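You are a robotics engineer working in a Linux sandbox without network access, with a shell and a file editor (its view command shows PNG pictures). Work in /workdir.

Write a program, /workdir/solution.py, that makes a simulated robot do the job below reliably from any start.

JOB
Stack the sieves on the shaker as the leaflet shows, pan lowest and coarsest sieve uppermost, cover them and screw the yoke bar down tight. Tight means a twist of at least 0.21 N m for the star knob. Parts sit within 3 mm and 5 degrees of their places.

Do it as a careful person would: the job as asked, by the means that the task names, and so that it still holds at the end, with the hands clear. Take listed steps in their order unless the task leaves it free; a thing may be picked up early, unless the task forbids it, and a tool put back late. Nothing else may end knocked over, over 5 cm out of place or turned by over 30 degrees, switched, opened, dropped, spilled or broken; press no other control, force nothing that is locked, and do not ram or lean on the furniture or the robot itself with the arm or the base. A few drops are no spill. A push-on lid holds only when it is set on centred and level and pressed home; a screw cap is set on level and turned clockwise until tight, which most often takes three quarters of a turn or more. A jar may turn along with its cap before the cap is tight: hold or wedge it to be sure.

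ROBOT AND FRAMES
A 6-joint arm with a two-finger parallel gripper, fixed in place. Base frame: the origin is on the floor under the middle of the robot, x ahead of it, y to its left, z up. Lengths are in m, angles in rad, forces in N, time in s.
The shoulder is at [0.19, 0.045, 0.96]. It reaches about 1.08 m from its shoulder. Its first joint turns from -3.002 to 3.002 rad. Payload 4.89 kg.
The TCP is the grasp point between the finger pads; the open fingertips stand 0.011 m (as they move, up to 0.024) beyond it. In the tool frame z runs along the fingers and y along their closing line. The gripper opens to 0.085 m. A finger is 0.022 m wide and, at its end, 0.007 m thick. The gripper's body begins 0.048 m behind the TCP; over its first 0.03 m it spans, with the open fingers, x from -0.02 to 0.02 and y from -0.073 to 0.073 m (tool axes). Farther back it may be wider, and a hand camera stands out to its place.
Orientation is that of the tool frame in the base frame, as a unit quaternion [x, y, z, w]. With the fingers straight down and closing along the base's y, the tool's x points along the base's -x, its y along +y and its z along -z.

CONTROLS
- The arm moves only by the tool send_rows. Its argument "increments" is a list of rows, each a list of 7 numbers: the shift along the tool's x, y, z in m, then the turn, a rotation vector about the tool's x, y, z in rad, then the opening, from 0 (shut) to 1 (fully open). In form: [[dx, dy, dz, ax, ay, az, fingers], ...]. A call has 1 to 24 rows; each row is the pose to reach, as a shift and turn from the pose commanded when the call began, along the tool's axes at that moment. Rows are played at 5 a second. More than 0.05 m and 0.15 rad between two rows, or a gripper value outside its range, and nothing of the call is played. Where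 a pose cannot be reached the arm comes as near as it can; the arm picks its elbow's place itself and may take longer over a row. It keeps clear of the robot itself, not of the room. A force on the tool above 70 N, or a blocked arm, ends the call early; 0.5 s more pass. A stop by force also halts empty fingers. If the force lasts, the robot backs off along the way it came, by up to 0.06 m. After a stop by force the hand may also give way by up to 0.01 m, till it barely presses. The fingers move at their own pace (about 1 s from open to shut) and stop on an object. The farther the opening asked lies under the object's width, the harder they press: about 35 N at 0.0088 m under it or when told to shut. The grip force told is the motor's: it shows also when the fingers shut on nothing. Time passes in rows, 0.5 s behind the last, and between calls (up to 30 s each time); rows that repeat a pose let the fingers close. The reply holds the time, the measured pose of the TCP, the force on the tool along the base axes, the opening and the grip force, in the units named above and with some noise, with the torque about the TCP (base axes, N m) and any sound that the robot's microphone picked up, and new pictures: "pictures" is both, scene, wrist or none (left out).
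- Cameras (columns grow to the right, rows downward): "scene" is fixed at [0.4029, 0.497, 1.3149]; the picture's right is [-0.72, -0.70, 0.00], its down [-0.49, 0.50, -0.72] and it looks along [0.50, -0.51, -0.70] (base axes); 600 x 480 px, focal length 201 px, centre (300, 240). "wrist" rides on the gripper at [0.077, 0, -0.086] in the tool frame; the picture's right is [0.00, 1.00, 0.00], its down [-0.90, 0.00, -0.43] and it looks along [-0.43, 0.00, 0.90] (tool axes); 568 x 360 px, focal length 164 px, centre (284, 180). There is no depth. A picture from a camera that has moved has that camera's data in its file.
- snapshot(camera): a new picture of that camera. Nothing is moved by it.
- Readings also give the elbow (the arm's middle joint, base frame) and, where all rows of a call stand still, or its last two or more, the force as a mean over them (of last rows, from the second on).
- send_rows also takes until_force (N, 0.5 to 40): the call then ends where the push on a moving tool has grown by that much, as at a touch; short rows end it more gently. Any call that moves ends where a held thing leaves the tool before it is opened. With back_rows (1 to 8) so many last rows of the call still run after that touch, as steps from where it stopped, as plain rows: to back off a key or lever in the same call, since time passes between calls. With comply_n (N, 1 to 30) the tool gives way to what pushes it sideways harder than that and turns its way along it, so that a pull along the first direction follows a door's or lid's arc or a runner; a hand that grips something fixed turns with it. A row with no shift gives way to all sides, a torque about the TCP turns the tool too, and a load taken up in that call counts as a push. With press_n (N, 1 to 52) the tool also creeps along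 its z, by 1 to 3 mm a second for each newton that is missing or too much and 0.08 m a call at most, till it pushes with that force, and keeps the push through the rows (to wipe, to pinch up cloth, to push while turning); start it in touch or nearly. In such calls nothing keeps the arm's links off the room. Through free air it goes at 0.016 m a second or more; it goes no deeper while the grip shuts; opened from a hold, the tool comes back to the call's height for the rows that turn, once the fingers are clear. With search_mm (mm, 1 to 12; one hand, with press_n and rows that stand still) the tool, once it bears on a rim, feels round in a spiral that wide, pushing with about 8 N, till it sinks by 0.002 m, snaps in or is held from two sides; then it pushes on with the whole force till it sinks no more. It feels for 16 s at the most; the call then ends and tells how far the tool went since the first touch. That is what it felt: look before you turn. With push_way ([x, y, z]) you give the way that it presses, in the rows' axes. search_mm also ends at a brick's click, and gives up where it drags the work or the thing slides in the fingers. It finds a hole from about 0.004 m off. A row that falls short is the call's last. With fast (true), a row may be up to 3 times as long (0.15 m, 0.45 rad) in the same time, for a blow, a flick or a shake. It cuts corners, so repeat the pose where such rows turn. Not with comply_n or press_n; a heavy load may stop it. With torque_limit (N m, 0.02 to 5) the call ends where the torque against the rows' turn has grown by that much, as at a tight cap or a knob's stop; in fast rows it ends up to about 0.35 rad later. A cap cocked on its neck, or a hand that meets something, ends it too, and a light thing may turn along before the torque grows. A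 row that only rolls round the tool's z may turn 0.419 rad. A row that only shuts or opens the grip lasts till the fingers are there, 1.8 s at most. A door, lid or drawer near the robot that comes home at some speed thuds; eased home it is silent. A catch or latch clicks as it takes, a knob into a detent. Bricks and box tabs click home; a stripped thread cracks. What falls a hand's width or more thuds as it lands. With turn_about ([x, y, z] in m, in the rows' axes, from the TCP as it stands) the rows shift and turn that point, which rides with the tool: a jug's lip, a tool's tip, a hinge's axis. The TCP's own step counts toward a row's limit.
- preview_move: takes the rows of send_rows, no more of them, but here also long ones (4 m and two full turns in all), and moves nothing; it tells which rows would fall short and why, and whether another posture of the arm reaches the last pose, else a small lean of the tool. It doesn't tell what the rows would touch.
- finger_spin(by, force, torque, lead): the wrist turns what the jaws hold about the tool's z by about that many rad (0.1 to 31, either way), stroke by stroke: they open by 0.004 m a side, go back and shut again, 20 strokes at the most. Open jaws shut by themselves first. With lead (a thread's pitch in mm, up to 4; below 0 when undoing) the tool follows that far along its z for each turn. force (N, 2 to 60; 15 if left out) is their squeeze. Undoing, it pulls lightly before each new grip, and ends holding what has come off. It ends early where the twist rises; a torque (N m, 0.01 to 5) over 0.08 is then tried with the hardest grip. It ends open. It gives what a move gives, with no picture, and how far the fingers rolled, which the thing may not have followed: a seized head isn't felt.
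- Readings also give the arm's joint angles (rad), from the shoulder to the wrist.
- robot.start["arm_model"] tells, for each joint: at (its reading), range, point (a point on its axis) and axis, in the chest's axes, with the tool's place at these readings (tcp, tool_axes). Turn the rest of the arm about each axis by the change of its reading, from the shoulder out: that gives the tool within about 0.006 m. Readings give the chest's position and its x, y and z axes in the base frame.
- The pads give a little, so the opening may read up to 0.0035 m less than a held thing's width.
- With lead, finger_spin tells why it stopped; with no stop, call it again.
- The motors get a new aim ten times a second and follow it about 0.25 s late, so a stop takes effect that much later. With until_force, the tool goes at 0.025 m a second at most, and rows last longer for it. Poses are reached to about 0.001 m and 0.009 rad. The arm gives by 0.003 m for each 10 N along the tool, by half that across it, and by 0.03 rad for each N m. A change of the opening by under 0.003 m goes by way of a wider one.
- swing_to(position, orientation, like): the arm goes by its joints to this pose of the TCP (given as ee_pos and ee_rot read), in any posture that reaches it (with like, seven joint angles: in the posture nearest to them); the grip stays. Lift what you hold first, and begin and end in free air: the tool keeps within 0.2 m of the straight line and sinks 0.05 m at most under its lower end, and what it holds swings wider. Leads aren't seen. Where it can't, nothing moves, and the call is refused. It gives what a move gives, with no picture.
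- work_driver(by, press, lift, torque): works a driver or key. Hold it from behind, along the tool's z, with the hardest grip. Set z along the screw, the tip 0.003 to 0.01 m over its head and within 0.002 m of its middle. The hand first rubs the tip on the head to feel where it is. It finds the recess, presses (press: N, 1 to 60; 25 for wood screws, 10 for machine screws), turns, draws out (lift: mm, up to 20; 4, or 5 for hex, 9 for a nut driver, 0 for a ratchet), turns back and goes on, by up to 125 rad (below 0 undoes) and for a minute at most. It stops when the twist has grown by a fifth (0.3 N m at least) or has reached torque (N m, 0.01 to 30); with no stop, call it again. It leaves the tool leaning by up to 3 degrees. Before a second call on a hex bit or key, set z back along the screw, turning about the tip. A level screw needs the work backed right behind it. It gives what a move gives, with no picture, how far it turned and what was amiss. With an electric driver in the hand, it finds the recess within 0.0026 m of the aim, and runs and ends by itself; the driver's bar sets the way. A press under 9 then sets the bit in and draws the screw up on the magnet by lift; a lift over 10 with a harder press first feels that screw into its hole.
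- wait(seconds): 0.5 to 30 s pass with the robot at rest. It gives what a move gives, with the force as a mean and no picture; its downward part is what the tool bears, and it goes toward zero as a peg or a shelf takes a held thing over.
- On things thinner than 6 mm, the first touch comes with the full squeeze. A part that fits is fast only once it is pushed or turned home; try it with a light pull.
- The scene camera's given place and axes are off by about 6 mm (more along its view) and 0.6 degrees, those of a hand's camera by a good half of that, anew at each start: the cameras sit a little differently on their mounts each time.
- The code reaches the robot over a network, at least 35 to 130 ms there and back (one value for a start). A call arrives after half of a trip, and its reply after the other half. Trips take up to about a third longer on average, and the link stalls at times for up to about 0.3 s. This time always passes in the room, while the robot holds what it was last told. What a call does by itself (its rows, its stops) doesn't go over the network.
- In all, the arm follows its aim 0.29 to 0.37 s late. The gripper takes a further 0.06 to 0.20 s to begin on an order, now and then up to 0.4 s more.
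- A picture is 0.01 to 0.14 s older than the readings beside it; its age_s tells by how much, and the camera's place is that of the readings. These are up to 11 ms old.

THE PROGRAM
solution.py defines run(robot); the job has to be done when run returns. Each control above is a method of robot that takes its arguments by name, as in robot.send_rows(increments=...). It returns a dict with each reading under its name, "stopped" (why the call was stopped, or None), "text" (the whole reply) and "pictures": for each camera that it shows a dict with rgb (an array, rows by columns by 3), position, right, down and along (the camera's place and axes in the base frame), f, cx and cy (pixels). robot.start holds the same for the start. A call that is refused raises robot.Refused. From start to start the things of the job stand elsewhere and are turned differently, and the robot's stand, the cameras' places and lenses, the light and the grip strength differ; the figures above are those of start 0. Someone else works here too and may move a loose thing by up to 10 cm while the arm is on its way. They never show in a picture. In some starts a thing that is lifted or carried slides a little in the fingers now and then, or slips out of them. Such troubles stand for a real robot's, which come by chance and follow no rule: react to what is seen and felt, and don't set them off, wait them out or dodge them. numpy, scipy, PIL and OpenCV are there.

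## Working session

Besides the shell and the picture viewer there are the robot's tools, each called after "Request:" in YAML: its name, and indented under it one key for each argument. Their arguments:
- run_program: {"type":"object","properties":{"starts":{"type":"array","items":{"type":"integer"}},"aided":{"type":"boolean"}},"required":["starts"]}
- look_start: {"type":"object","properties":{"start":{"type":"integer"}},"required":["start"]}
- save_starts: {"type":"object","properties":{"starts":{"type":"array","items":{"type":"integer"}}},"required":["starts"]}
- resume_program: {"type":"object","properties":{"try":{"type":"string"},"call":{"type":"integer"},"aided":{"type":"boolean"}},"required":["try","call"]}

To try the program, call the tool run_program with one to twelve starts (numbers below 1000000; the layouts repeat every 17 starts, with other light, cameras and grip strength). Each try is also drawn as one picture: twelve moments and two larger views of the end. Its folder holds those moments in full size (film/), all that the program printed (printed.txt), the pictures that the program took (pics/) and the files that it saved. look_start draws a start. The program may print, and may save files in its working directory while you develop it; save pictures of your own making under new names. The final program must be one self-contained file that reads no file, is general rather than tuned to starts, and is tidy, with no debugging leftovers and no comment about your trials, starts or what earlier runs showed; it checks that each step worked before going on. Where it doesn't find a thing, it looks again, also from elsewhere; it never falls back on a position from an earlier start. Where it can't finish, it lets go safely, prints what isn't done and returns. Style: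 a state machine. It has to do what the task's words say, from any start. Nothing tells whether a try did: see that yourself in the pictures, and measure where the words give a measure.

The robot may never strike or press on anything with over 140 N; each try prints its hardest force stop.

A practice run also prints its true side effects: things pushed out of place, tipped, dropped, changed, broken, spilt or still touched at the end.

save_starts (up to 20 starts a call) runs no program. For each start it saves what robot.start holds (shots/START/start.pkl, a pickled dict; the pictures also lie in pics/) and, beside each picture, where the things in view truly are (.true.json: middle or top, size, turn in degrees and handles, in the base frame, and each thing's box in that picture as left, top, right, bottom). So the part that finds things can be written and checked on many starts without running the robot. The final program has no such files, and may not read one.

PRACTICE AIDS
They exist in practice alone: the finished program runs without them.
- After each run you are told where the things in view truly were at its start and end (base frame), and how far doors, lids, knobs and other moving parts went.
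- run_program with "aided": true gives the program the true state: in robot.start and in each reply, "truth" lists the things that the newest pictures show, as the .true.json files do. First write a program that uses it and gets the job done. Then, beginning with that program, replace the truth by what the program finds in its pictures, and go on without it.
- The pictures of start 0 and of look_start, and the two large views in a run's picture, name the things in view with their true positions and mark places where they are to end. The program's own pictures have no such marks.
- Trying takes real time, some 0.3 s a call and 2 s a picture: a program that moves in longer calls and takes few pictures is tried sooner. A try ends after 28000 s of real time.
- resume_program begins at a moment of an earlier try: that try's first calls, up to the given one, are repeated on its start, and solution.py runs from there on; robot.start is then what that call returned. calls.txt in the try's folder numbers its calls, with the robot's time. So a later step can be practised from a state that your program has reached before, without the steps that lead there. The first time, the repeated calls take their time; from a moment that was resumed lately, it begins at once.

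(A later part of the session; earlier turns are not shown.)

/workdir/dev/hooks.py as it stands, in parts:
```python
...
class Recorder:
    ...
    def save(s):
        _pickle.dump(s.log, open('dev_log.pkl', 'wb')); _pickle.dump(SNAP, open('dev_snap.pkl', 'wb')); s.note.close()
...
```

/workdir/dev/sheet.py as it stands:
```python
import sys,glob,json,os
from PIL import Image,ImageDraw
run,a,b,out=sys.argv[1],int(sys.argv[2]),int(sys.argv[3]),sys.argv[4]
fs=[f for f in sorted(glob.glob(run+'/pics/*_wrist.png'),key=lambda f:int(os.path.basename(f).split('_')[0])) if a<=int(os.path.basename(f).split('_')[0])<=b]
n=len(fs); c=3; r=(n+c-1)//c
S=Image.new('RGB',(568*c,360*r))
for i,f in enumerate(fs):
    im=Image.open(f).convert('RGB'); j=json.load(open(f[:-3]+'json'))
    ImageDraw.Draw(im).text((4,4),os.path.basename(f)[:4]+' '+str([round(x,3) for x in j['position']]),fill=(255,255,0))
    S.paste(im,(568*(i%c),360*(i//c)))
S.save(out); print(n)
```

Request:
run_program:
  starts: [231,232,233,234,235,236,237,238,239,240,241,242]

```text
start 231: the program ran to its end; ended at 920 s after 276 calls; force stops 0; side effects: none; picture: runs/038_start231/film.png
truly, at the start (base frame, m): catch pan middle [1.045, -0.116, 0.757], turned -109.0 degrees; dust sieve middle [0.675, 0.534, 0.757], turned -56.0 degrees; sand sieve middle [0.585, 0.064, 0.757], turned 9.0 degrees; grit sieve middle [0.457, 0.409, 0.757], turned -139.0 degrees; gravel sieve middle [0.768, -0.031, 0.757], turned 70.0 degrees; sieve cover middle [0.503, 0.259, 0.755], turned 91.0 degrees; yoke bar middle [0.943, 0.061, 0.748], turned 147.0 degrees; star knob middle [0.712, 0.368, 0.749], turned -21.0 degrees; star knob middle [0.537, 0.492, 0.749], turned 18.0 degrees
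truly, at the end (base frame, m): catch pan middle [0.741, 0.176, 0.81], turned 17.0 degrees; dust sieve middle [0.741, 0.175, 0.835], turned 42.0 degrees; sand sieve middle [0.741, 0.176, 0.86], turned 125.0 degrees; grit sieve middle [0.741, 0.176, 0.885], turned 120.0 degrees; gravel sieve middle [0.741, 0.176, 0.91], turned 72.0 degrees; sieve cover middle [0.741, 0.176, 0.934], turned 59.0 degrees; yoke bar middle [0.741, 0.175, 0.958], turned 135.0 degrees; star knob middle [0.785, 0.132, 0.975], turned -62.0 degrees; star knob middle [0.697, 0.219, 0.975], turned -30.0 degrees; leaflet middle [0.939, 0.371, 0.873], turned -53.0 degrees
pan: the hand leans too much to fit it
sand sieve: it slipped out of the fingers
gravel sieve: it slipped out of the fingers
star knob: the hand leans too much to fit it

start 232: the program ran to its end; ended at 1038 s after 322 calls; force stops 0; side effects: none; picture: runs/038_start232/film.png
truly, at the start (base frame, m): catch pan middle [0.896, -0.215, 0.757], turned 89.0 degrees; dust sieve middle [0.586, 0.403, 0.757], turned 17.0 degrees; sand sieve middle [0.891, 0.147, 0.757], turned 24.0 degrees; grit sieve middle [0.371, 0.403, 0.757], turned -130.0 degrees; gravel sieve middle [0.59, 0.015, 0.757], turned -147.0 degrees; sieve cover middle [0.478, 0.297, 0.755], turned -120.0 degrees; yoke bar middle [0.866, -0.071, 0.748], turned -155.0 degrees; star knob middle [0.79, 0.291, 0.749], turned -160.0 degrees; star knob middle [0.487, 0.533, 0.749], turned -166.0 degrees
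truly, at the end (base frame, m): catch pan middle [0.67, 0.175, 0.81], turned -132.0 degrees; dust sieve middle [0.671, 0.175, 0.835], turned 108.0 degrees; sand sieve middle [0.671, 0.175, 0.86], turned 153.0 degrees; grit sieve middle [0.671, 0.175, 0.885], turned 131.0 degrees; gravel sieve middle [0.67, 0.175, 0.91], turned 164.0 degrees; sieve cover middle [0.67, 0.176, 0.934], turned -174.0 degrees; yoke bar middle [0.67, 0.174, 0.958], turned 135.0 degrees; star knob middle [0.714, 0.132, 0.975], turned -161.0 degrees; star knob middle [0.626, 0.219, 0.975], turned 144.0 degrees; leaflet middle [0.963, 0.341, 0.873], turned -43.0 degrees
cover: it slipped out of the fingers
star knob: the hand leans too much to fit it
star knob: it slipped out of the fingers
star knob: it is not seen standing there
star knob: it is not upright yet

start 233: the program ran to its end; ended at 893 s after 248 calls; force stops 0; side effects: none; picture: runs/038_start233/film.png
truly, at the start (base frame, m): catch pan middle [0.849, -0.281, 0.757], turned -156.0 degrees; dust sieve middle [0.572, -0.018, 0.757], turned -74.0 degrees; sand sieve middle [0.872, -0.046, 0.757], turned -75.0 degrees; grit sieve middle [0.434, 0.403, 0.757], turned -30.0 degrees; gravel sieve middle [0.741, -0.154, 0.757], turned 133.0 degrees; sieve cover middle [0.413, 0.2, 0.755], turned 145.0 degrees; yoke bar middle [0.944, -0.176, 0.748], turned 174.0 degrees; star knob middle [0.499, 0.325, 0.749], turned 10.0 degrees; star knob middle [0.642, 0.303, 0.749], turned -175.0 degrees
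truly, at the end (base frame, m): catch pan middle [0.67, 0.105, 0.81], turned -7.0 degrees; dust sieve middle [0.67, 0.105, 0.835], turned 27.0 degrees; sand sieve middle [0.67, 0.105, 0.86], turned 58.0 degrees; grit sieve middle [0.671, 0.105, 0.885], turned -130.0 degrees; gravel sieve middle [0.67, 0.105, 0.91], turned 114.0 degrees; sieve cover middle [0.67, 0.105, 0.934], turned 115.0 degrees; yoke bar middle [0.671, 0.104, 0.958], turned 135.0 degrees; star knob middle [0.626, 0.149, 0.975], turned -30.0 degrees; star knob middle [0.714, 0.061, 0.975], turned 141.0 degrees; leaflet middle [0.965, 0.264, 0.873], turned -40.0 degrees
star knob: the hand leans too much to fit it

start 234: the program ran to its end; ended at 924 s after 260 calls; force stops 0; side effects: none; picture: runs/038_start234/film.png
truly, at the start (base frame, m): catch pan middle [0.76, -0.105, 0.757], turned 115.0 degrees; dust sieve middle [0.399, 0.374, 0.757], turned -161.0 degrees; sand sieve middle [0.624, -0.038, 0.757], turned 98.0 degrees; grit sieve middle [0.472, 0.535, 0.757], turned -35.0 degrees; gravel sieve middle [0.484, 0.007, 0.757], turned 165.0 degrees; sieve cover middle [0.266, 0.315, 0.755], turned 112.0 degrees; yoke bar middle [0.824, 0.043, 0.748], turned -32.0 degrees; star knob middle [0.27, 0.519, 0.749], turned 141.0 degrees; star knob middle [0.311, 0.468, 0.749], turned 125.0 degrees
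truly, at the end (base frame, m): catch pan middle [0.528, 0.175, 0.81], turned -105.0 degrees; dust sieve middle [0.529, 0.175, 0.835], turned -72.0 degrees; sand sieve middle [0.529, 0.176, 0.86], turned -132.0 degrees; grit sieve middle [0.529, 0.176, 0.885], turned -138.0 degrees; gravel sieve middle [0.53, 0.176, 0.91], turned 157.0 degrees; sieve cover middle [0.529, 0.176, 0.934], turned 52.0 degrees; yoke bar middle [0.529, 0.175, 0.958], turned -45.0 degrees; star knob middle [0.485, 0.219, 0.975], turned 76.0 degrees; star knob middle [0.573, 0.132, 0.975], turned -2.0 degrees; leaflet middle [0.779, 0.408, 0.873], turned -54.0 degrees
gravel sieve: the fingers did not get hold of it

start 235: the program ran to its end; ended at 878 s after 244 calls; force stops 0; side effects: none; picture: runs/038_start235/film.png
truly, at the start (base frame, m): catch pan middle [0.773, -0.239, 0.757], turned -147.0 degrees; dust sieve middle [0.29, 0.252, 0.757], turned 3.0 degrees; sand sieve middle [0.821, 0.024, 0.757], turned 140.0 degrees; grit sieve middle [0.492, -0.005, 0.757], turned -149.0 degrees; gravel sieve middle [0.976, -0.24, 0.757], turned -99.0 degrees; sieve cover middle [0.618, -0.128, 0.755], turned 17.0 degrees; yoke bar middle [0.893, -0.112, 0.748], turned -144.0 degrees; star knob middle [0.534, 0.213, 0.749], turned 96.0 degrees; star knob middle [0.401, 0.297, 0.749], turned 123.0 degrees
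truly, at the end (base frame, m): catch pan middle [0.635, 0.069, 0.81], turned 3.0 degrees; dust sieve middle [0.635, 0.069, 0.835], turned 85.0 degrees; sand sieve middle [0.635, 0.069, 0.86], turned -21.0 degrees; grit sieve middle [0.635, 0.069, 0.885], turned 130.0 degrees; gravel sieve middle [0.635, 0.069, 0.91], turned 153.0 degrees; sieve cover middle [0.636, 0.069, 0.934], turned 57.0 degrees; yoke bar middle [0.635, 0.069, 0.958], turned 134.0 degrees; star knob middle [0.679, 0.026, 0.975], turned 72.0 degrees; star knob middle [0.591, 0.113, 0.975], turned 83.0 degrees; leaflet middle [0.824, 0.33, 0.873], turned -50.0 degrees
pan: it is not seen standing there

start 236: the program ran to its end; ended at 979 s after 285 calls; force stops 0; side effects: none; picture: runs/038_start236/film.png
truly, at the start (base frame, m): catch pan middle [0.808, 0.075, 0.757], turned 65.0 degrees; dust sieve middle [0.412, 0.307, 0.757], turned -147.0 degrees; sand sieve middle [0.493, 0.042, 0.757], turned 82.0 degrees; grit sieve middle [0.486, 0.544, 0.757], turned -173.0 degrees; gravel sieve middle [0.665, -0.078, 0.757], turned -138.0 degrees; sieve cover middle [0.346, 0.143, 0.755], turned -12.0 degrees; yoke bar middle [0.864, -0.032, 0.748], turned -117.0 degrees; star knob middle [0.4, 0.424, 0.749], turned 174.0 degrees; star knob middle [0.652, 0.333, 0.749], turned -77.0 degrees
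truly, at the end (base frame, m): catch pan middle [0.6, 0.175, 0.81], turned -146.0 degrees; dust sieve middle [0.6, 0.175, 0.835], turned -54.0 degrees; sand sieve middle [0.6, 0.175, 0.86], turned -169.0 degrees; grit sieve middle [0.599, 0.174, 0.885], turned 86.0 degrees; gravel sieve middle [0.599, 0.174, 0.91], turned -152.0 degrees; sieve cover middle [0.599, 0.175, 0.934], turned -32.0 degrees; yoke bar middle [0.6, 0.175, 0.958], turned 135.0 degrees; star knob middle [0.556, 0.219, 0.975], turned 122.0 degrees; star knob middle [0.643, 0.132, 0.975], turned -41.0 degrees; leaflet middle [0.863, 0.368, 0.873], turned -36.0 degrees
star knob: the hand leans too much to fit it

start 237: the program ran to its end; ended at 2604 s after 1025 calls; force stops 0; side effects: none; picture: runs/038_start237/film.png
truly, at the start (base frame, m): catch pan middle [0.393, -0.583, 0.757], turned 178.0 degrees; dust sieve middle [0.535, -0.072, 0.757], turned -90.0 degrees; sand sieve middle [0.661, -0.492, 0.757], turned 29.0 degrees; grit sieve middle [0.425, 0.121, 0.757], turned -114.0 degrees; gravel sieve middle [0.368, -0.417, 0.757], turned -21.0 degrees; sieve cover middle [0.389, -0.234, 0.755], turned 131.0 degrees; yoke bar middle [0.506, -0.595, 0.748], turned -70.0 degrees; star knob middle [0.686, 0.014, 0.749], turned -122.0 degrees; star knob middle [0.692, -0.274, 0.749], turned 81.0 degrees
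truly, at the end (base frame, m): catch pan middle [0.548, -0.301, 0.81], turned -65.0 degrees; dust sieve middle [0.548, -0.301, 0.835], turned 7.0 degrees; sand sieve middle [0.548, -0.301, 0.86], turned 165.0 degrees; grit sieve middle [0.548, -0.3, 0.885], turned 138.0 degrees; gravel sieve middle [0.548, -0.3, 0.91], turned -59.0 degrees; sieve cover middle [0.548, -0.3, 0.934], turned 114.0 degrees; yoke bar middle [0.548, -0.3, 0.958], turned -90.0 degrees; star knob middle [0.962, -0.166, 0.756], turned 175.0 degrees; star knob middle [0.548, -0.362, 0.975], turned 141.0 degrees; leaflet middle [0.867, -0.399, 0.873], turned -89.0 degrees
cover: it slipped out of the fingers
star knob: the hand leans too much to fit it
star knob: it slipped out of the fingers
star knob: it is not seen standing there
star knob: it is not where it was
star knob: it is not where it was
star knob: it is not where it was
star knob: there is no room to take hold of it
star knob: it is not where it was
star knob: it is not where it was
star knob: it is not where it was
star knob: it is not where it was
star knob: it is not where it was
star knob: there is no room to take hold of it
star knob: it is not where it was
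star knob: it is not where it was
star knob: it is not where it was
star knob: it is not where it was
star knob: it is not where it was
star knob: there is no room to take hold of it
star knob: it is not where it was
Cannot go on: it is not where it was
Not done: fit the star knob

start 238: the program ran to its end; ended at 891 s after 256 calls; force stops 0; side effects: none; picture: runs/038_start238/film.png
truly, at the start (base frame, m): catch pan middle [1.007, -0.261, 0.757], turned -133.0 degrees; dust sieve middle [0.507, 0.256, 0.757], turned -138.0 degrees; sand sieve middle [0.621, -0.176, 0.757], turned -120.0 degrees; grit sieve middle [0.572, 0.361, 0.757], turned -166.0 degrees; gravel sieve middle [0.869, -0.379, 0.757], turned -61.0 degrees; sieve cover middle [0.539, -0.06, 0.755], turned -42.0 degrees; yoke bar middle [0.796, -0.15, 0.748], turned 73.0 degrees; star knob middle [0.471, 0.165, 0.749], turned -11.0 degrees; star knob middle [0.357, 0.161, 0.749], turned 127.0 degrees
truly, at the end (base frame, m): catch pan middle [0.67, 0.034, 0.81], turned 7.0 degrees; dust sieve middle [0.67, 0.034, 0.835], turned -33.0 degrees; sand sieve middle [0.67, 0.034, 0.86], turned 14.0 degrees; grit sieve middle [0.669, 0.034, 0.885], turned 101.0 degrees; gravel sieve middle [0.67, 0.034, 0.91], turned -101.0 degrees; sieve cover middle [0.67, 0.034, 0.934], turned -52.0 degrees; yoke bar middle [0.67, 0.034, 0.958], turned 135.0 degrees; star knob middle [0.714, -0.01, 0.975], turned -42.0 degrees; star knob middle [0.626, 0.078, 0.975], turned 88.0 degrees; leaflet middle [0.887, 0.128, 0.873], turned -45.0 degrees
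pan: the hand leans too much to fit it

start 239: the program ran to its end; ended at 855 s after 229 calls; force stops 0; side effects: none; picture: runs/038_start239/film.png
truly, at the start (base frame, m): catch pan middle [0.85, -0.13, 0.757], turned -96.0 degrees; dust sieve middle [0.473, 0.332, 0.757], turned -41.0 degrees; sand sieve middle [0.945, 0.036, 0.757], turned 54.0 degrees; grit sieve middle [0.304, 0.262, 0.757], turned -104.0 degrees; gravel sieve middle [0.581, 0.021, 0.757], turned -52.0 degrees; sieve cover middle [0.426, 0.204, 0.755], turned -121.0 degrees; yoke bar middle [0.744, 0.044, 0.748], turned 40.0 degrees; star knob middle [0.345, 0.357, 0.749], turned 25.0 degrees; star knob middle [0.38, 0.525, 0.749], turned -45.0 degrees
truly, at the end (base frame, m): catch pan middle [0.636, 0.211, 0.81], turned 45.0 degrees; dust sieve middle [0.636, 0.211, 0.835], turned 51.0 degrees; sand sieve middle [0.635, 0.211, 0.86], turned 156.0 degrees; grit sieve middle [0.635, 0.211, 0.885], turned 167.0 degrees; gravel sieve middle [0.635, 0.211, 0.91], turned -90.0 degrees; sieve cover middle [0.635, 0.21, 0.934], turned -151.0 degrees; yoke bar middle [0.635, 0.212, 0.958], turned -45.0 degrees; star knob middle [0.679, 0.167, 0.975], turned -39.0 degrees; star knob middle [0.591, 0.255, 0.975], turned -102.0 degrees; leaflet middle [0.736, 0.39, 0.873], turned -32.0 degrees

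start 240: the program ran to its end; ended at 862 s after 239 calls; force stops 0; side effects: none; picture: runs/038_start240/film.png
truly, at the start (base frame, m): catch pan middle [0.743, -0.264, 0.757], turned -56.0 degrees; dust sieve middle [0.622, 0.295, 0.757], turned 105.0 degrees; sand sieve middle [0.865, -0.049, 0.757], turned 39.0 degrees; grit sieve middle [0.398, 0.374, 0.757], turned -59.0 degrees; gravel sieve middle [0.682, -0.139, 0.757], turned -133.0 degrees; sieve cover middle [0.535, -0.063, 0.755], turned 25.0 degrees; yoke bar middle [0.952, -0.156, 0.748], turned -124.0 degrees; star knob middle [0.526, 0.201, 0.749], turned 24.0 degrees; star knob middle [0.484, 0.292, 0.749], turned -5.0 degrees
truly, at the end (base frame, m): catch pan middle [0.635, 0.069, 0.81], turned 88.0 degrees; dust sieve middle [0.635, 0.07, 0.835], turned -122.0 degrees; sand sieve middle [0.635, 0.07, 0.86], turned 172.0 degrees; grit sieve middle [0.635, 0.069, 0.885], turned -162.0 degrees; gravel sieve middle [0.635, 0.069, 0.91], turned -148.0 degrees; sieve cover middle [0.636, 0.069, 0.934], turned 25.0 degrees; yoke bar middle [0.634, 0.07, 0.958], turned 135.0 degrees; star knob middle [0.679, 0.025, 0.975], turned 19.0 degrees; star knob middle [0.591, 0.113, 0.975], turned -43.0 degrees; leaflet middle [0.857, 0.311, 0.873], turned -47.0 degrees
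pan: it slipped out of the fingers

start 241: the program ran to its end; ended at 1209 s after 494 calls; force stops 0; side effects: none; picture: runs/038_start241/film.png
truly, at the start (base frame, m): catch pan middle [0.887, -0.302, 0.757], turned 2.0 degrees; dust sieve middle [0.354, 0.224, 0.757], turned 50.0 degrees; sand sieve middle [0.772, -0.111, 0.757], turned 170.0 degrees; grit sieve middle [0.416, 0.346, 0.757], turned 110.0 degrees; gravel sieve middle [0.606, -0.042, 0.757], turned 67.0 degrees; sieve cover middle [0.471, 0.073, 0.755], turned 62.0 degrees; yoke bar middle [0.817, 0.151, 0.748], turned -51.0 degrees; star knob middle [0.591, 0.321, 0.749], turned -80.0 degrees; star knob middle [0.514, 0.381, 0.749], turned -108.0 degrees
truly, at the end (base frame, m): catch pan middle [0.67, 0.104, 0.81], turned 131.0 degrees; dust sieve middle [0.671, 0.104, 0.835], turned 154.0 degrees; sand sieve middle [0.671, 0.104, 0.86], turned -48.0 degrees; grit sieve middle [0.672, 0.104, 0.885], turned 19.0 degrees; gravel sieve middle [0.671, 0.104, 0.91], turned 3.0 degrees; sieve cover middle [0.67, 0.103, 0.934], turned 52.0 degrees; yoke bar middle [0.818, -0.061, 0.752], turned -53.0 degrees; star knob middle [0.591, 0.321, 0.749], turned -80.0 degrees; star knob middle [0.514, 0.381, 0.749], turned -108.0 degrees; leaflet middle [0.893, 0.322, 0.873], turned -43.0 degrees
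yoke bar: the hand leans too much to fit it
yoke bar: it slipped out of the fingers
yoke bar: it is not seen standing there
yoke bar: it is not where it was
yoke bar: not seen
yoke bar: not seen
yoke bar: not seen
yoke bar: not seen
yoke bar: not seen
yoke bar: not seen
yoke bar: not seen
yoke bar: not seen
yoke bar: not seen
yoke bar: not seen
yoke bar: not seen
yoke bar: not seen
yoke bar: not seen
yoke bar: not seen
yoke bar: not seen
Cannot go on: not seen
Not done: fit the yoke bar, fit the star knob, fit the star knob

start 242: the program ran to its end; ended at 960 s after 273 calls; force stops 0; side effects: none; picture: runs/038_start242/film.png
truly, at the start (base frame, m): catch pan middle [1.031, -0.079, 0.757], turned -95.0 degrees; dust sieve middle [0.528, 0.287, 0.757], turned 158.0 degrees; sand sieve middle [0.547, -0.018, 0.757], turned 96.0 degrees; grit sieve middle [0.309, 0.259, 0.757], turned -156.0 degrees; gravel sieve middle [0.689, -0.085, 0.757], turned 112.0 degrees; sieve cover middle [0.421, 0.124, 0.755], turned 6.0 degrees; yoke bar middle [0.854, -0.082, 0.748], turned 47.0 degrees; star knob middle [0.422, 0.46, 0.749], turned 80.0 degrees; star knob middle [0.397, 0.398, 0.749], turned -26.0 degrees
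truly, at the end (base frame, m): catch pan middle [0.634, 0.14, 0.81], turned 43.0 degrees; dust sieve middle [0.635, 0.14, 0.835], turned -105.0 degrees; sand sieve middle [0.635, 0.139, 0.86], turned -154.0 degrees; grit sieve middle [0.635, 0.139, 0.885], turned 114.0 degrees; gravel sieve middle [0.635, 0.139, 0.91], turned 93.0 degrees; sieve cover middle [0.635, 0.14, 0.934], turned -13.0 degrees; yoke bar middle [0.633, 0.14, 0.958], turned -45.0 degrees; star knob middle [0.591, 0.184, 0.975], turned 26.0 degrees; star knob middle [0.679, 0.096, 0.975], turned -80.0 degrees; leaflet middle [0.877, 0.257, 0.873], turned -54.0 degrees
pan: the hand leans too much to fit it
star knob: the fingers did not get hold of it
```

```bash
cd /workdir && python3 - <<'E'
from PIL import Image
ims=[Image.open(f'runs/038_start{s}/film.png').crop((0,600,1280,1000)) for s in (237,241)]
W=Image.new('RGB',(1280,800))
for i,m in enumerate(ims): W.paste(m,(0,400*i))
W.save('/tmp/b.png')
E
cat src/55_fallen.py; sed -n 1,135p src/50_parts.py
```

```text
def along_axis(axis):
    """Axes of a round part whose own axis points the given way; the second one is level."""
    return rotation(UP * np.arctan2(axis[1], axis[0])) @ rotation([0.0, np.arccos(np.clip(axis[2], -1, 1)), 0.0])


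def directions(count):
    """Unit vectors spread evenly over the sphere, from straight up to straight down."""
    heights = np.linspace(1.0, -1.0, count)
    return np.array([np.sqrt(1 - z * z) * unit(2.39996 * i) + UP * z for i, z in enumerate(heights)])


def lattice(reach, steps):
    offsets = np.linspace(-reach, reach, 2 * steps + 1)
    return np.stack(np.meshgrid(offsets, offsets, offsets), axis=-1).reshape(-1, 3)


def lowest_point(shape, pose):
    place, axes = pose
    if shape.length:
        halves = np.array([shape.length / 2, shape.radius, shape.height / 2])
        return place[2] + halves[2] * axes[2, 2] - halves @ np.abs(axes[2])
    return place[2] + min(z * axes[2, 2] - radius * np.hypot(*axes[:2, 2])
                          for low, high, radius, _ in shape.drums for z in (low, high))


def paint(view, shape, pose, meshed):
    """A patch that tells where a round part looks brass, where dark, and what lies just outside it.

    Returns the patch and the pixel of its corner.
    """
    place, axes = pose
    level = (view.place - place) @ axes[:, 2]

    def ring(radius, z):
        return view.project(place + circle(radius, z, 20)[0] @ axes.T)

    layers = [(np.vstack([ring(radius, low), ring(radius, high)]), colour) for low, high, radius, colour
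              in sorted(shape.drums, key=lambda drum: -abs((drum[0] + drum[1]) / 2 - level))]
    pixels = np.vstack([layer[0] for layer in layers])
    corner = np.floor(pixels.min(axis=0)) - 4
    width, height = np.minimum(np.ceil(pixels.max(axis=0)) + 5 - corner, 250).astype(int)
    patch = np.zeros((height, width, 3), np.uint8)

    def fill(image, points, colour):
        cv2.fillConvexPoly(image, cv2.convexHull(np.round(16 * (points - corner)).astype(np.int32)), colour, 8, 4)
        return image

    for points, colour in layers:
        fill(patch, points, (*colour, 1))
    if meshed and not 0.0 < level < shape.height:
        mouth = ring(0.039, shape.height) if level > 0 else ring(0.035, 0.0)
        floor = fill(np.zeros((height, width), np.uint8), ring(0.035, MESH_Z), 1)
        patch[fill(np.zeros_like(floor), mouth, 1) & floor > 0, 0] = 0
    patch[..., 2] = cv2.dilate(patch[..., 2], np.ones((7, 7), np.uint8)) - patch[..., 2]
    return patch.astype(np.float32), corner


def signs(rgb):
    """How brass and how dark the pixels are, each from -1 to 1."""
    brass = np.clip(brassiness(rgb) / 0.06 - 1.6, -1.0, 1.0)
    dark = np.clip((0.68 - brightness(rgb)) / 0.14, -1.0, 1.0)
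    return brass, np.minimum.reduce([dark, -brass, np.clip(2.0 - tealness(rgb) / 0.025, -1.0, 1.0)])


class Finder:
    """Finds a round part that lies in any attitude, by comparing painted patches with views from several sides."""

    MARGIN = 250

    def __init__(self, views, solids, meshed=False):
        self.views, self.meshed, self.images = views, meshed, []
        for view in views:
            brass, dark = signs(view.rgb)
            image = np.dstack([brass, dark, -np.maximum(np.maximum(brass, dark), 0.0)])
            image *= view.free_of(solids)[..., None]
            self.images.append(np.pad(image.astype(np.float32), [(self.MARGIN,) * 2] * 2 + [(0, 0)]))

    def agreement(self, shape, middle, axis, offsets):
        """For a part moved by each offset, the area that bears it out; and the area that it covers."""
        pose = middle - axis * shape.height / 2, along_axis(axis)
        borne, covered = np.zeros(len(offsets)), 1e-12
        for view, image in zip(self.views, self.images):
            if not view.sees(view.project(middle)):
                continue
            patch, corner = paint(view, shape, pose, self.meshed)
            corners = view.project(middle + offsets) - view.project(middle) + corner + self.MARGIN
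            corners = np.clip(corners, 0, np.array(image.shape[1::-1]) - patch.shape[1::-1] - 2)
            left, top = corners.min(axis=0).astype(int)
            right, bottom = corners.max(axis=0).astype(int) + patch.shape[1::-1] + 2
            sums = cv2.matchTemplate(image[top:bottom, left:right], patch, cv2.TM_CCORR)
            pixel_area = np.sum((view.place - middle) ** 2) / view.focal ** 2
            borne += pixel_area * view.sample(sums, (corners - [left, top])[None])[0]
            covered += pixel_area * patch[..., :2].sum()
        return borne, covered

    def best(self, shape, middle, axes, offsets):
        results = []
        for axis in axes:
            borne, covered = self.agreement(shape, middle, axis, offsets)
            floor = BENCH_Z - 0.003 - lowest_point(shape, (middle - axis * shape.height / 2, along_axis(axis)))
            borne[offsets[:, 2] < min(floor, offsets[:, 2].max())] = -1.0
            results.append((borne.max(), borne.max() / covered, middle + offsets[np.argmax(borne)], axis))
        return sorted(results, key=lambda result: -result[0])

    def locate(self, shape, middle):
        """The part near a place; its score is the share of its picture that the views bear out."""
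        starts = self.best(shape, middle, directions(120), lattice(0.9 * shape.radius, 8))
        results = []
        for sense in (1, -1):
            result = next(start for start in starts if sense * start[3] @ starts[0][3] > 0)
            for turn in (0.24, 0.16, 0.1, 0.06, 0.04):
                _, _, middle, axis = result
                tilts = rotation(np.array([turn * unit(a) for a in np.radians(np.arange(0, 360, 45))]))
                axes = [axis, *(tilts[:, :, 2] @ along_axis(axis).T)]
                result = self.best(shape, middle, axes, lattice(turn * shape.radius + 0.001, 4))[0]
            results.append(result)
        _, score, middle, axis = max(results, key=lambda result: result[0])
        return Part(shape, middle - axis * shape.height / 2, along_axis(axis), score)


def locate_bar(views, middle, axes):
    """The yoke bar, where it hangs on the rods or lies on the cover somewhat off its place."""
    along, across, up = axes.T
    freedoms = [slide(up, 0.016, 8), swivel(across, 0.12, 4), slide(across, 0.008, 4), swivel(up, 0.12, 4),
                slide(along, 0.004, 1)]
    pose, score = fit_pose(views, YOKE, (middle + up * (0.012 - YOKE.height / 2), axes), freedoms)
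    return Part(YOKE, *pose, score)


def right_way_up(views, part):
    """Whether a part on the bench looks more like standing upright than upside down."""
    if part.shape is not KNOB:
        return True
    return Finder(views, []).best(part.shape, part.middle, [UP, -UP], lattice(0.003, 2))[0][3][2] > 0


def come_to_rest(part):
    """Take a part that is found close to one of its resting poses on the bench to be in that pose."""
    shape, axis, middle = part.shape, part.axes[:, 2], part.middle
    for rest in (UP, -UP, unit(np.arctan2(axis[1], axis[0]))):
        pose = middle - rest * shape.height / 2, along_axis(rest)
        gap = lowest_point(shape, pose) - BENCH_Z
        if rest @ axis > np.cos(0.005 / shape.radius) and abs(gap) < 0.005:
            part.place, part.axes = pose[0] - UP * gap, pose[1]
    return part


@dataclass
class Outline:
    """Points on a part's edges with their tangents; those that are one-sided show only towards the camera."""
    points: np.ndarray
    tangents: np.ndarray
    outward: np.ndarray
    one_sided: np.ndarray

    @staticmethod
    def of(*edges):
        points, outward = (np.vstack([edge[i] for edge in edges]) for i in (0, 1))
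        one_sided = np.concatenate([np.full(len(edge[0]), len(edge) > 2) for edge in edges])
        return Outline(points, np.cross(UP, outward), outward, one_sided)

    def seen_from(self, view, pose):
        place, axes = pose
        points = place + self.points @ axes.T
        sight = view.place - points
        facing = np.sum(sight * (self.outward @ axes.T), axis=1) > 0.25 * np.linalg.norm(sight, axis=1)
        keep = facing | ~self.one_sided
        return Outline(self.points[keep], self.tangents[keep], self.outward[keep], self.one_sided[keep])


@dataclass(eq=False)
class Shape:
    """A kind of part. Its frame has the origin in the middle of its foot and z up.

    The grip is the place of the TCP when the part is held, the width is what lies between the pads, and the
    funnel is how far off its place the part still slides in. A round part is made of drums: each has a lower
    and an upper height, a radius and a colour.
    """
    radius: float
    height: float
    grip: np.ndarray
    width: float
    approach_width: float
    funnel: float
    outline: Outline
    drums: tuple = ()
    length: float = 0.0


def yoke_hole(side):
    points, outward = circle(0.0049, 0.016, 24)
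    return points + [side * ROD_OFFSET, 0.0, 0.0], outward


BRASS, DARK, PAINTED = (1, 0), (0, 1), (0, 0)
MESH_Z, KNOB_HEAD_Z = 0.010, 0.013

SIEVE = Shape(
    0.042, 0.033, np.array([0.0, 0.0392, 0.037]), 0.0049, 0.030, 0.003,
    Outline.of(circle(0.0417, 0.033, 90), circle(0.0393, 0.033, 90), (*circle(0.0411, 0.0153, 90), "near side"),
               (*circle(0.0399, 0.0117, 60), "near side")),
    ((0.0, 0.015, 0.039, BRASS), (0.015, 0.031, 0.0411, PAINTED), (0.031, 0.033, 0.0417, BRASS)))
COVER = Shape(
    0.042, 0.031, np.array([0.0, 0.0, 0.035]), 0.0315, 0.055, 0.003,
    Outline.of(circle(0.0417, 0.0108, 120), (*circle(0.0153, 0.010, 48), "near side")),
    ((0.0, 0.008, 0.038, BRASS), (0.008, 0.0108, 0.0417, BRASS), (0.0108, 0.031, 0.0155, DARK)))
YOKE = Shape(
    0.012, 0.016, np.array([0.0, 0.0, 0.0255]), 0.024, 0.048, 0.0018,
    Outline.of(rectangle((0.156, 0.024), 0.016, (30, 10)), yoke_hole(1), yoke_hole(-1)), length=0.156)
KNOB = Shape(
    0.016, 0.018, np.array([0.0, 0.0, 0.0248]), 0.0315, 0.052, 0.0018,
    Outline.of(circle(0.00654, 0.018, 36), circle(0.0041, 0.018, 24)),
    ((0.0, 0.008, 0.0098, BRASS), (0.008, 0.018, 0.0155, DARK), (0.018, 0.0181, 0.0065, BRASS)))

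# The sieves from the finest to the coarsest, with the colours of their bands.
BAND_COLOURS = {"dust sieve": (0.28, 0.32, 0.55), "sand sieve": (0.30, 0.50, 0.29),
                "grit sieve": (0.90, 0.71, 0.21), "gravel sieve": (0.68, 0.30, 0.26)}
SIEVE_NAMES = ["pan", *BAND_COLOURS]
SIEVE_PITCH, SKIRT = 0.025, 0.008


@dataclass(eq=False)
class Part:
    """A part as it was last seen."""
    shape: Shape
    place: np.ndarray
    axes: np.ndarray
    score: float = 0.0
    name: str = ""

    @property
    def pose(self):
        return self.place, self.axes

    @property
    def middle(self):
        return self.place + self.axes[:, 2] * self.shape.height / 2

    @property
    def tilt(self):
        return np.arccos(np.clip(self.axes[2, 2], -1.0, 1.0))

    @property
    def standing(self):
        """Whether it stands upright on the bench."""
        return self.tilt < 0.01 and abs(self.place[2] - BENCH_Z) < 0.001

    def stand_under(self, place, axes):
        """Take it to stand on the bench, straight under a pose."""
        self.place, self.axes = at_height(place, BENCH_Z), rotation(UP * np.arctan2(axes[1, 0], axes[0, 0]))

    def distance(self, points):
        along, across, up = np.moveaxis((points - self.place) @ self.axes, -1, 0)
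        shape = self.shape
        along = np.maximum(np.abs(along) - max(shape.length / 2 - shape.radius, 0.0), 0.0)
        return beyond(np.hypot(along, across) - shape.radius, np.abs(up - shape.height / 2) - shape.height / 2)


class Mosaic:
    """Views blended on a level raster, leaving out whatever the given solids hide."""

    def __init__(self, views, grid, solids):
        self.grid, self.views, self.masks = grid, views, [view.free_of(solids) for view in views]

    def at(self, height):
        """Colours at a height over the bench, and where they are known."""
        points, total, weights = self.grid.points(BENCH_Z + height), 0.0, 1e-9
        for view, mask in zip(self.views, self.masks):
            pixels, sight = view.project(points), view.place - points
            weight = view.sees(pixels, mask) * sight[..., 2] ** 3 / np.linalg.norm(sight, axis=-1) ** 5
            total, weights = total + view.sample(view.rgb, pixels) * weight[..., None], weights + weight
        return (total / weights[..., None]).astype(np.float32), weights > 0.3

    def ring_means(self, image, known, inner, outer, sectors):
        """Means over the sectors of a ring round each cell, sorted; unknown sectors take the whole ring's mean."""
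        x, y = self.grid.kernel_axes(outer)
        ring = (np.hypot(x, y) >= inner) & (np.hypot(x, y) <= outer)
        sector = np.floor((np.arctan2(y, x) / (2 * np.pi) + 0.51) * sectors) % sectors
        sums = np.array([mean_under(image * known, ring & (sector == k)) for k in range(sectors)])
        shares = np.array([mean_under(known, ring & (sector == k)) for k in range(sectors)])
```

View /tmp/b.png

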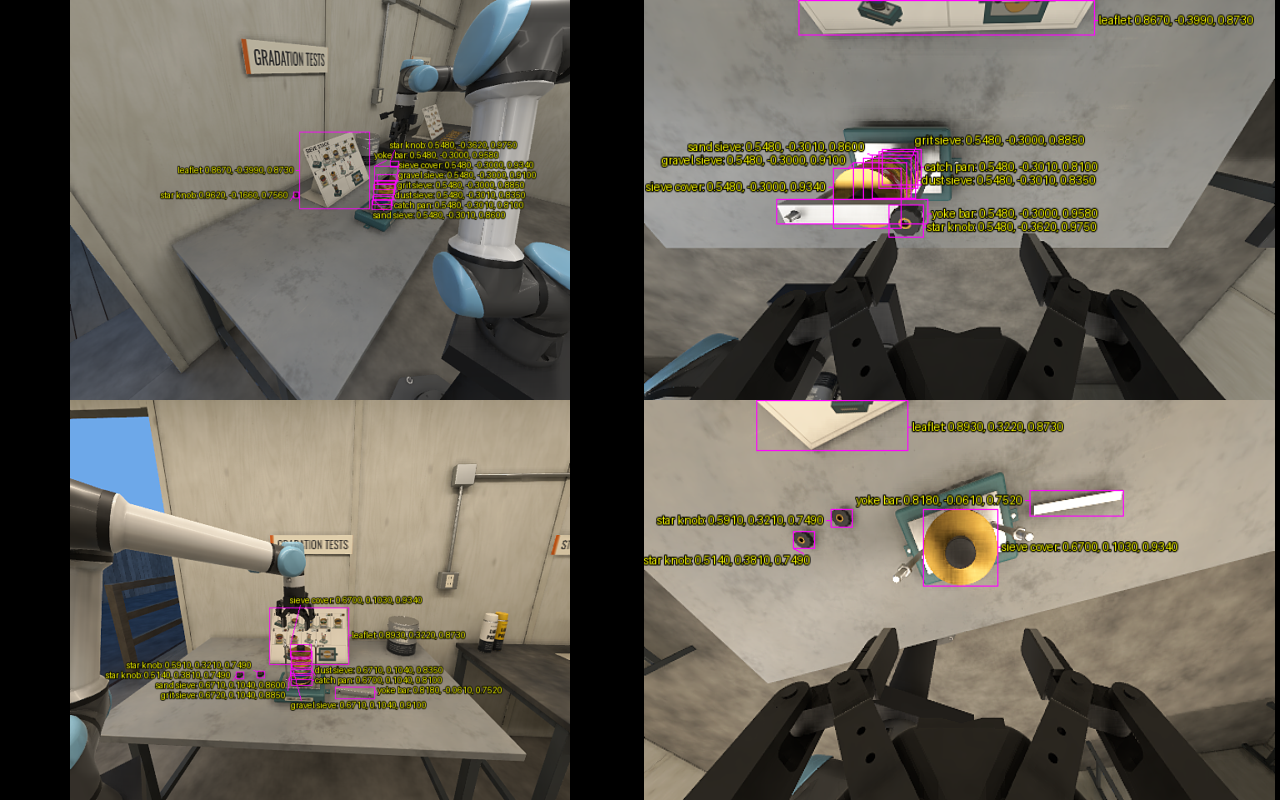

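```bash
cd /workdir && sed -n 135,196p src/50_parts.py; sed -n 215,280p src/50_parts.py; grep -n "class Leaflet" -A42 src/40_site.py; grep -n "def trim_leaflet" -A28 src/40_site.py; cat dev/x_knob.py; cat dev/replay.py; cat dev/r121.py
```

```text
        shares = np.array([mean_under(known, ring & (sector == k)) for k in range(sectors)])
        whole = sums.mean(axis=0) / np.maximum(shares.mean(axis=0), 0.6)
        return np.sort(np.where(shares > 0.5, sums / np.maximum(shares, 0.5), whole), axis=0)

    def sieve_score(self):
        rgb, known = self.at(SIEVE.height)
        brass = np.clip(brassiness(rgb), 0.0, 0.25) / 0.25
        rim = self.ring_means(brass, known, 0.0365, 0.0415, 12)
        round_it = self.ring_means(brass, known, 0.0445, 0.050, 12)
        return rim[:6].mean(axis=0) - round_it[:9].mean(axis=0), None

    def cover_score(self):
        rgb, known = self.at(0.009)
        brass = np.clip(brassiness(rgb) / 0.15, 0.0, 1.0)
        disc = np.minimum(*(self.ring_means(brass, known, inner, inner + 0.008, 12)[3:9].mean(axis=0)
                            for inner in (0.021, 0.032)))
        round_it = self.ring_means(brass, known, 0.044, 0.050, 12)[:9].mean(axis=0)
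        rgb, known = self.at(COVER.height)
        handle = self.ring_means(np.clip(brassiness(rgb) / 0.15, 0.0, 1.0), known, 0.0, 0.013, 1)[0]
        return (disc - round_it - handle) * known, None

    def knob_score(self):
        rgb, known = self.at(KNOB.height)
        light, brass = brightness(rgb), np.clip(brassiness(rgb), 0.0, 0.2) / 0.2
        body = self.ring_means(light, known, 0.009, 0.014, 6)[-2]
        bench = self.ring_means(light, known, 0.022, 0.030, 8)[2]
        insert = self.ring_means(brass, known, 0.003, 0.007, 1)[0] - self.ring_means(brass, known, 0.01, 0.015, 1)[0]
        return np.sqrt(np.clip(1.0 - body / (bench + 0.05), 0.0, 0.5) * 2 * np.clip(insert, 0.0, 1.0)) * known, None

    def yoke_score(self):
        rgb, known = self.at(YOKE.height)
        light, grid = brightness(rgb), self.grid
        face = self.ring_means(light, known, 0.0065, 0.0105, 6)[0]
        hole = self.ring_means(light, known, 0.0, 0.0035, 1)[0]
        plain = np.clip(2.0 - 12 * np.abs(self.ring_means(brassiness(rgb), known, 0.0, 0.0105, 1)[0]), 0.0, 1.0)
        holes = (np.clip(1.0 - hole / (face + 0.03), 0.0, 0.4) / 0.4 * plain * known * (face > 0.4)).astype(np.float32)
        steps = [np.diff(np.log(light + 0.1), axis=axis, prepend=0) * known for axis in (1, 0)]
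        best, yaws = np.zeros_like(holes), np.zeros_like(holes)
        for yaw in np.radians(np.arange(0, 180, 1.5)):
            shift = unit(yaw)[:2] * ROD_OFFSET / grid.cell
            first, second = (cv2.warpAffine(holes, np.c_[np.eye(2), side * shift], holes.shape[::-1])
                             for side in (1, -1))
            score = np.sqrt(first * second)
            if score.max() > 0.2:
                along, across = map(np.abs, grid.kernel_axes(0.08, yaw))
                edges = np.clip(np.abs(steps[1] * np.cos(yaw) - steps[0] * np.sin(yaw)) / 0.06, 0.0, 1.0)
                sides = mean_under(edges, (along < 0.075) & (np.abs(across - 0.012) < 0.002))
                middle = mean_under(edges, (along < 0.052) & (across < 0.007))
                score = np.sqrt(score * np.clip(1.3 * (sides - middle), 0.0, 1.0))
                yaws[score > best] = yaw
                best = np.maximum(best, score)
        return best, yaws

    def heaps(self, shape, height):
        """How much the cells look like the middle of a brass or dark thing of the shape's size."""
        rgb, known = self.at(height)
        marked = np.maximum(*signs(rgb)) / 2 + 0.5
        inside = self.ring_means(marked, known, 0.0, 0.85 * shape.radius, 1)[0]
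        round_it = self.ring_means(marked, known, 1.2 * shape.radius + 0.005, 1.2 * shape.radius + 0.013, 8)
        return (inside - round_it[:6].mean(axis=0)) * known

    def find(self, shape, count, least):
def edge_support(view, outline, pose, places, axes):
    """How well the outline lies on the picture's edges, for many poses near the given one."""
    points = pose[0] + outline.points @ pose[1].T
    along = view.project(points + 1e-4 * outline.tangents @ pose[1].T) - view.project(points)
    normals = 0.9 * along[:, ::-1] * [1, -1] / np.linalg.norm(along, axis=1, keepdims=True)
    support = []
    for first in range(0, len(places), 2000):
        chunk = slice(first, first + 2000)
        pixels = view.project(places[chunk, None] + outline.points @ np.swapaxes(axes[chunk], 1, 2))
        step = view.sample(view.soft, pixels + normals) - view.sample(view.soft, pixels - normals)
        support.append(np.sum(np.minimum(np.linalg.norm(step, axis=2) / 0.15, 1.0) * view.sees(pixels), axis=1))
    return np.concatenate(support)


def fit_pose(views, shape, pose, freedoms, pivot=None):
    """Move a pose so that the shape's edges match the views.

    Each freedom is a twist, the farthest that the pose may have moved that way, and the number of steps in
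    which it is searched to either side. Returns the pose and the share of the edges that bear it out.
    """
    pivot = pose[0] if pivot is None else pivot
    twists = np.array([twist for twist, _ in freedoms])
    outlines = [shape.outline.seen_from(view, pose) for view in views]
    guesses = np.stack(np.meshgrid(*[np.arange(-steps, steps + 1) / max(steps, 1) for _, steps in freedoms]), axis=-1)
    guesses = guesses.reshape(-1, len(freedoms))
    support = sum(edge_support(view, outline, pose, *moved(pose, guesses @ twists, pivot))
                  for view, outline in zip(views, outlines))
    amounts = guesses[np.argmax(support * (1 - 0.03 * np.sum(guesses ** 2, axis=1)))]

    def misfit(candidate):
        place, axes = moved(pose, candidate @ twists, pivot)
        return np.concatenate([np.sum((view.project(place + points @ axes.T) - pixels) * normals, axis=1)
                               for view, points, pixels, normals in traces])

    for span in (1.5, 1.25, 1.0):
        place, axes = moved(pose, amounts @ twists, pivot)
        traces, visible = [], 0
        for view, outline in zip(views, outlines):
            points = place + outline.points @ axes.T
            pixels, normals, strength = trace(view, points, outline.tangents @ axes.T, outline.outward @ axes.T,
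                                              view.soft, "any edge", span)
            good = (strength > 0.025) & (np.linalg.norm(pixels - view.project(points), axis=1) < span - 0.15)
            traces.append((view, outline.points[good], pixels[good], normals[good]))
            visible += view.sees(view.project(points)).sum()
        amounts = least_squares(lambda a: np.r_[misfit(a), 0.3 * a], amounts, bounds=(-1.5, 1.5),
                                loss="soft_l1", f_scale=0.25).x
    return moved(pose, amounts @ twists, pivot), np.sum(np.abs(misfit(amounts)) < 0.6) / max(visible, 40)


def slide(direction, reach, steps=0):
    return np.r_[direction * reach, np.zeros(3)], steps


def swivel(axis, reach, steps=0):
    return np.r_[np.zeros(3), axis * reach], steps


def fit_level(views, part, reach=0.007):
    """Refine the pose of a part that stands level at a known height."""
    freedoms = [slide(axis, reach, 10) for axis in np.eye(3)[:2]]
    if part.shape.length:
        freedoms.append(swivel(UP, 0.05, 5))
    (part.place, part.axes), part.score = fit_pose(views, part.shape, part.pose, freedoms)
    return part


154:class Leaflet:
155-    """The leaflet's stand: the middle of its front foot, its yaw and half the width it may have."""
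156-    foot: np.ndarray
157-    yaw: float
158-    half_width: float
159-
160-    def corners(self):
161-        slope = [0.0, LEAFLET_HEIGHT * np.tan(LEAFLET_LEAN), LEAFLET_HEIGHT]
162-        section = np.array([[0.0, 0.0, 0.0], slope, [0.0, LEAFLET_DEPTH, 0.0]])
163-        solid = np.vstack([section + [side * self.half_width, 0.0, 0.0] for side in (1, -1)])
164-        return self.foot + solid @ rotation(UP * self.yaw).T
165-
166-    def distance(self, points):
167-        across, back, up = np.moveaxis((points - self.foot) @ rotation(UP * self.yaw), -1, 0)
168-        face = up * np.sin(LEAFLET_LEAN) - back * np.cos(LEAFLET_LEAN)
169-        section = np.maximum.reduce([face, up - LEAFLET_HEIGHT, back - LEAFLET_DEPTH])
170-        return beyond(section, np.abs(across) - self.half_width)
171-
172-
173-def find_leaflet(matches, shaker):
174-    """Fit the leaning sheet behind the shaker to the matched features; None if too few lie on it."""
175-    points = []
176-    for pair in matches:
177-        places, sines = pair.points()
178-        points.append(places[(np.abs(pair.misfit(pair.first.camera.mount)) < 0.8) & (sines > 0.15)])
179-    points = np.vstack(points) - at_height(shaker.centre, BENCH_Z)
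180-    points = points[(points[:, 2] > 0.02) & (np.linalg.norm(points, axis=1) < 0.7)]
181-    best = (14, None, None, None)
182-    for yaw in shaker.yaw + np.radians(np.arange(-40, 40.1, 0.5)):
183-        across, back, up = (points @ rotation(UP * yaw)).T
184-        back = back - up * np.tan(LEAFLET_LEAN)
185-        on_sheet = np.abs(back - np.arange(0.05, 0.45, 0.002)[:, None]) < 0.003
186-        chosen = on_sheet[np.argmax(on_sheet.sum(axis=1))]
187-        if chosen.sum() > best[0]:
188-            best = (chosen.sum(), yaw, np.sort(across[chosen]), np.median(back[chosen]))
189-    _, yaw, across, back = best
190-    if yaw is None:
191-        return None
192-    across = across[np.abs(across - np.median(across)) < 0.9 * LEAFLET_WIDTH]
193-    left, right = across[1], across[-2]
194-    foot = at_height(shaker.centre + rotation(UP * yaw) @ [(left + right) / 2, back, 0.0], BENCH_Z)
195-    return Leaflet(foot, yaw, max(LEAFLET_WIDTH - (right - left) / 2, (right - left) / 2))
196-
198:def trim_leaflet(views, leaflet):
199-    """Narrow down where the stand is by the side edges of its bright sheet, if they show clearly."""
200-    across, back, _ = rotation(UP * leaflet.yaw).T
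201-    play = leaflet.half_width - LEAFLET_WIDTH / 2 + 0.004
202-    shifts = np.arange(-play, play, 0.002)
203-    middles = (leaflet.foot + shifts[:, None] * across
204-               + np.linspace(0.02, 0.24, 12)[:, None, None] * (UP + np.tan(LEAFLET_LEAN) * back))
205-    clearness = 0.0
206-    for side in (1, -1):
207-        steps, counts = 0.0, 0
208-        for view in views:
209-            inner, outer = (view.project(middles + side * (LEAFLET_WIDTH / 2 + offset) * across)
210-                            for offset in (-0.005, 0.005))
211-            seen = view.sees(inner) & view.sees(outer)
212-            step = brightness(view.sample(view.rgb, inner) - view.sample(view.rgb, outer))
213-            steps, counts = steps + np.sum(np.clip(step / 0.2, -1.0, 1.0) * seen, axis=0), counts + seen.sum(axis=0)
214-        clearness = clearness + steps / np.maximum(counts, 20) / 2
215-    if clearness.max() < 0.6:
216-        return leaflet
217-    return Leaflet(leaflet.foot + shifts[np.argmax(clearness)] * across, leaflet.yaw, LEAFLET_WIDTH / 2 + 0.015)
# dev only: practice tumbling drops of the knobs
import random as _random
_rng = _random.Random(_time.time()); _count = {}
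_carry = Job.carry
def _carry2(self):
    key = len(self.steps); tool = self.plan_seat()
    if self.part.shape is not KNOB or _count.get(key, 0) >= 2 or tool is None: return _carry(self)
    _count[key] = _count.get(key, 0) + 1; arm = self.arm; TAG[0] = 'practice'
    spheres = np.vstack([hand_spheres(0.055), part_spheres(KNOB, self.grip)])
    for _ in range(200):
        place = self.site.shaker.point(_rng.uniform(-0.36, -0.14), _rng.uniform(-0.11, 0.06), BENCH_Z + 0.085)
        axes = hand_down(_rng.uniform(0, 6.28)) @ rotation([0, _rng.uniform(0.9, 1.3), 0])
        if self.site.clearance(np.array([place, place + UP * .03]), np.array([axes] * 2), spheres, [self.part]).min() > 0.015: break
    if self.travel((place, axes)):
        note('PRACTICE DROP'); arm.set_opening(0.05); arm.set_opening(0.0)
    elif self.still_held(): return _carry(self)
    self.step.setbacks = 0
    return self.lost()
Job.carry = _carry2
def print(*a):
    note('PRINT', *a)
    if 'slipped' not in a[0] and 'upright yet' not in a[0] and 'leans' not in a[0]: _b.print(*a)
exec(open('/workdir/dev/lib.py').read())
def pics(run):
    fs=sorted(glob.glob(f'/workdir/runs/{run}/pics/*_wrist.png'),key=lambda f:int(os.path.basename(f).split('_')[0]))
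    out=[]
    for f in fs[1:]:
        p=json.load(open(f[:-3]+'json')); p['rgb']=cv2.imread(f)[:,:,::-1].copy(); p['n']=int(os.path.basename(f).split('_')[0]); out.append(p)
    return out
class Fake:
    def __init__(s,run,start):
        s.start=start; s.P=pics(run); s.i=0; s.place=np.array(start['ee_pos']); s.axes=Rotation.from_quat(start['ee_rot']).as_matrix(); s.op=.085; s.width=0.0049
    def reading(s): return dict(ee_pos=s.place.copy(),ee_rot=Rotation.from_matrix(s.axes).as_quat(),opening=s.op,stopped=None,text='')
    def send_rows(s,increments,**k):
        r=increments[-1]; s.place=s.place+s.axes@r[:3]; s.axes=s.axes@rotation(r[3:6]); s.op=max(r[6]*.085,s.width); return s.reading()
    def wait(s,**k): return s.reading()
    def snapshot(s,camera):
        p=s.P[s.i]; s.i+=1; return dict(pictures=dict(wrist=p))
exec(open('/workdir/dev/replay.py').read())
L=pickle.load(open('/workdir/runs/031_start121/dev_log.pkl','rb'))
f=Fake('030_start121',L[0]['reply']); j=Job(f)
VS=[]
_look=Job.look
def look(s):
    v=_look(s); VS.append(v); return v
Job.look=look
st=State.SURVEY
while st!=State.GRASP:
    print(st); st=getattr(j,st.name.lower())()
    print('  pic',f.P[f.i-1]['n'],j.suspects,j.part and (j.part.place,j.part.axes[:,2],j.part.score))
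print(j.camera.mount)
pickle.dump((VS,j.site,j.part),open('/tmp/r121.pkl','wb'))
ims=[overlay(v,SIEVE,j.part.pose) for v in VS[-3:] if not setattr(v,'n',0) and not setattr(v,'tag','')]
tile(ims,3,'/tmp/a.png')
```

```bash
cd /workdir && ls runs/038_start241/pics | grep wrist.png | sed -n 38,75p | tr '\n' ' '; awk '$1>=150 && $1<=215' runs/038_start241/calls.txt | awk '{printf "%s:%s ", $1, substr($4,1,4)}'; python3 dev/sheet.py runs/038_start241 205 262 /tmp/a.png
```

```text
172_wrist.png 179_wrist.png 184_wrist.png 188_wrist.png 196_wrist.png 200_wrist.png 203_wrist.png 205_wrist.png 207_wrist.png 209_wrist.png 211_wrist.png 213_wrist.png 216_wrist.png 218_wrist.png 220_wrist.png 225_wrist.png 227_wrist.png 229_wrist.png 231_wrist.png 233_wrist.png 235_wrist.png 238_wrist.png 240_wrist.png 242_wrist.png 244_wrist.png 249_wrist.png 251_wrist.png 253_wrist.png 255_wrist.png 257_wrist.png 260_wrist.png 262_wrist.png 264_wrist.png 266_wrist.png 268_wrist.png 273_wrist.png 275_wrist.png 277_wrist.png 150:send 151:send 152:wait 153:snap 154:send 155:send 156:send 157:snap 158:send 159:send 160:wait 161:send 162:send 163:wait 164:snap 165:send 166:send 167:send 168:snap 169:send 170:snap 171:send 172:snap 173:send 174:snap 175:send 176:snap 177:send 178:snap 179:send 180:snap 181:send 182:snap 183:send 184:snap 185:send 186:snap 187:send 188:send 189:send 190:snap 191:send 192:snap 193:send 194:snap 195:send 196:snap 197:send 198:snap 199:send 200:snap 201:send 202:snap 203:send 204:snap 205:send 206:snap 207:send 208:snap 209:send 210:send 211:send 212:snap 213:send 214:snap 215:send 25
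```

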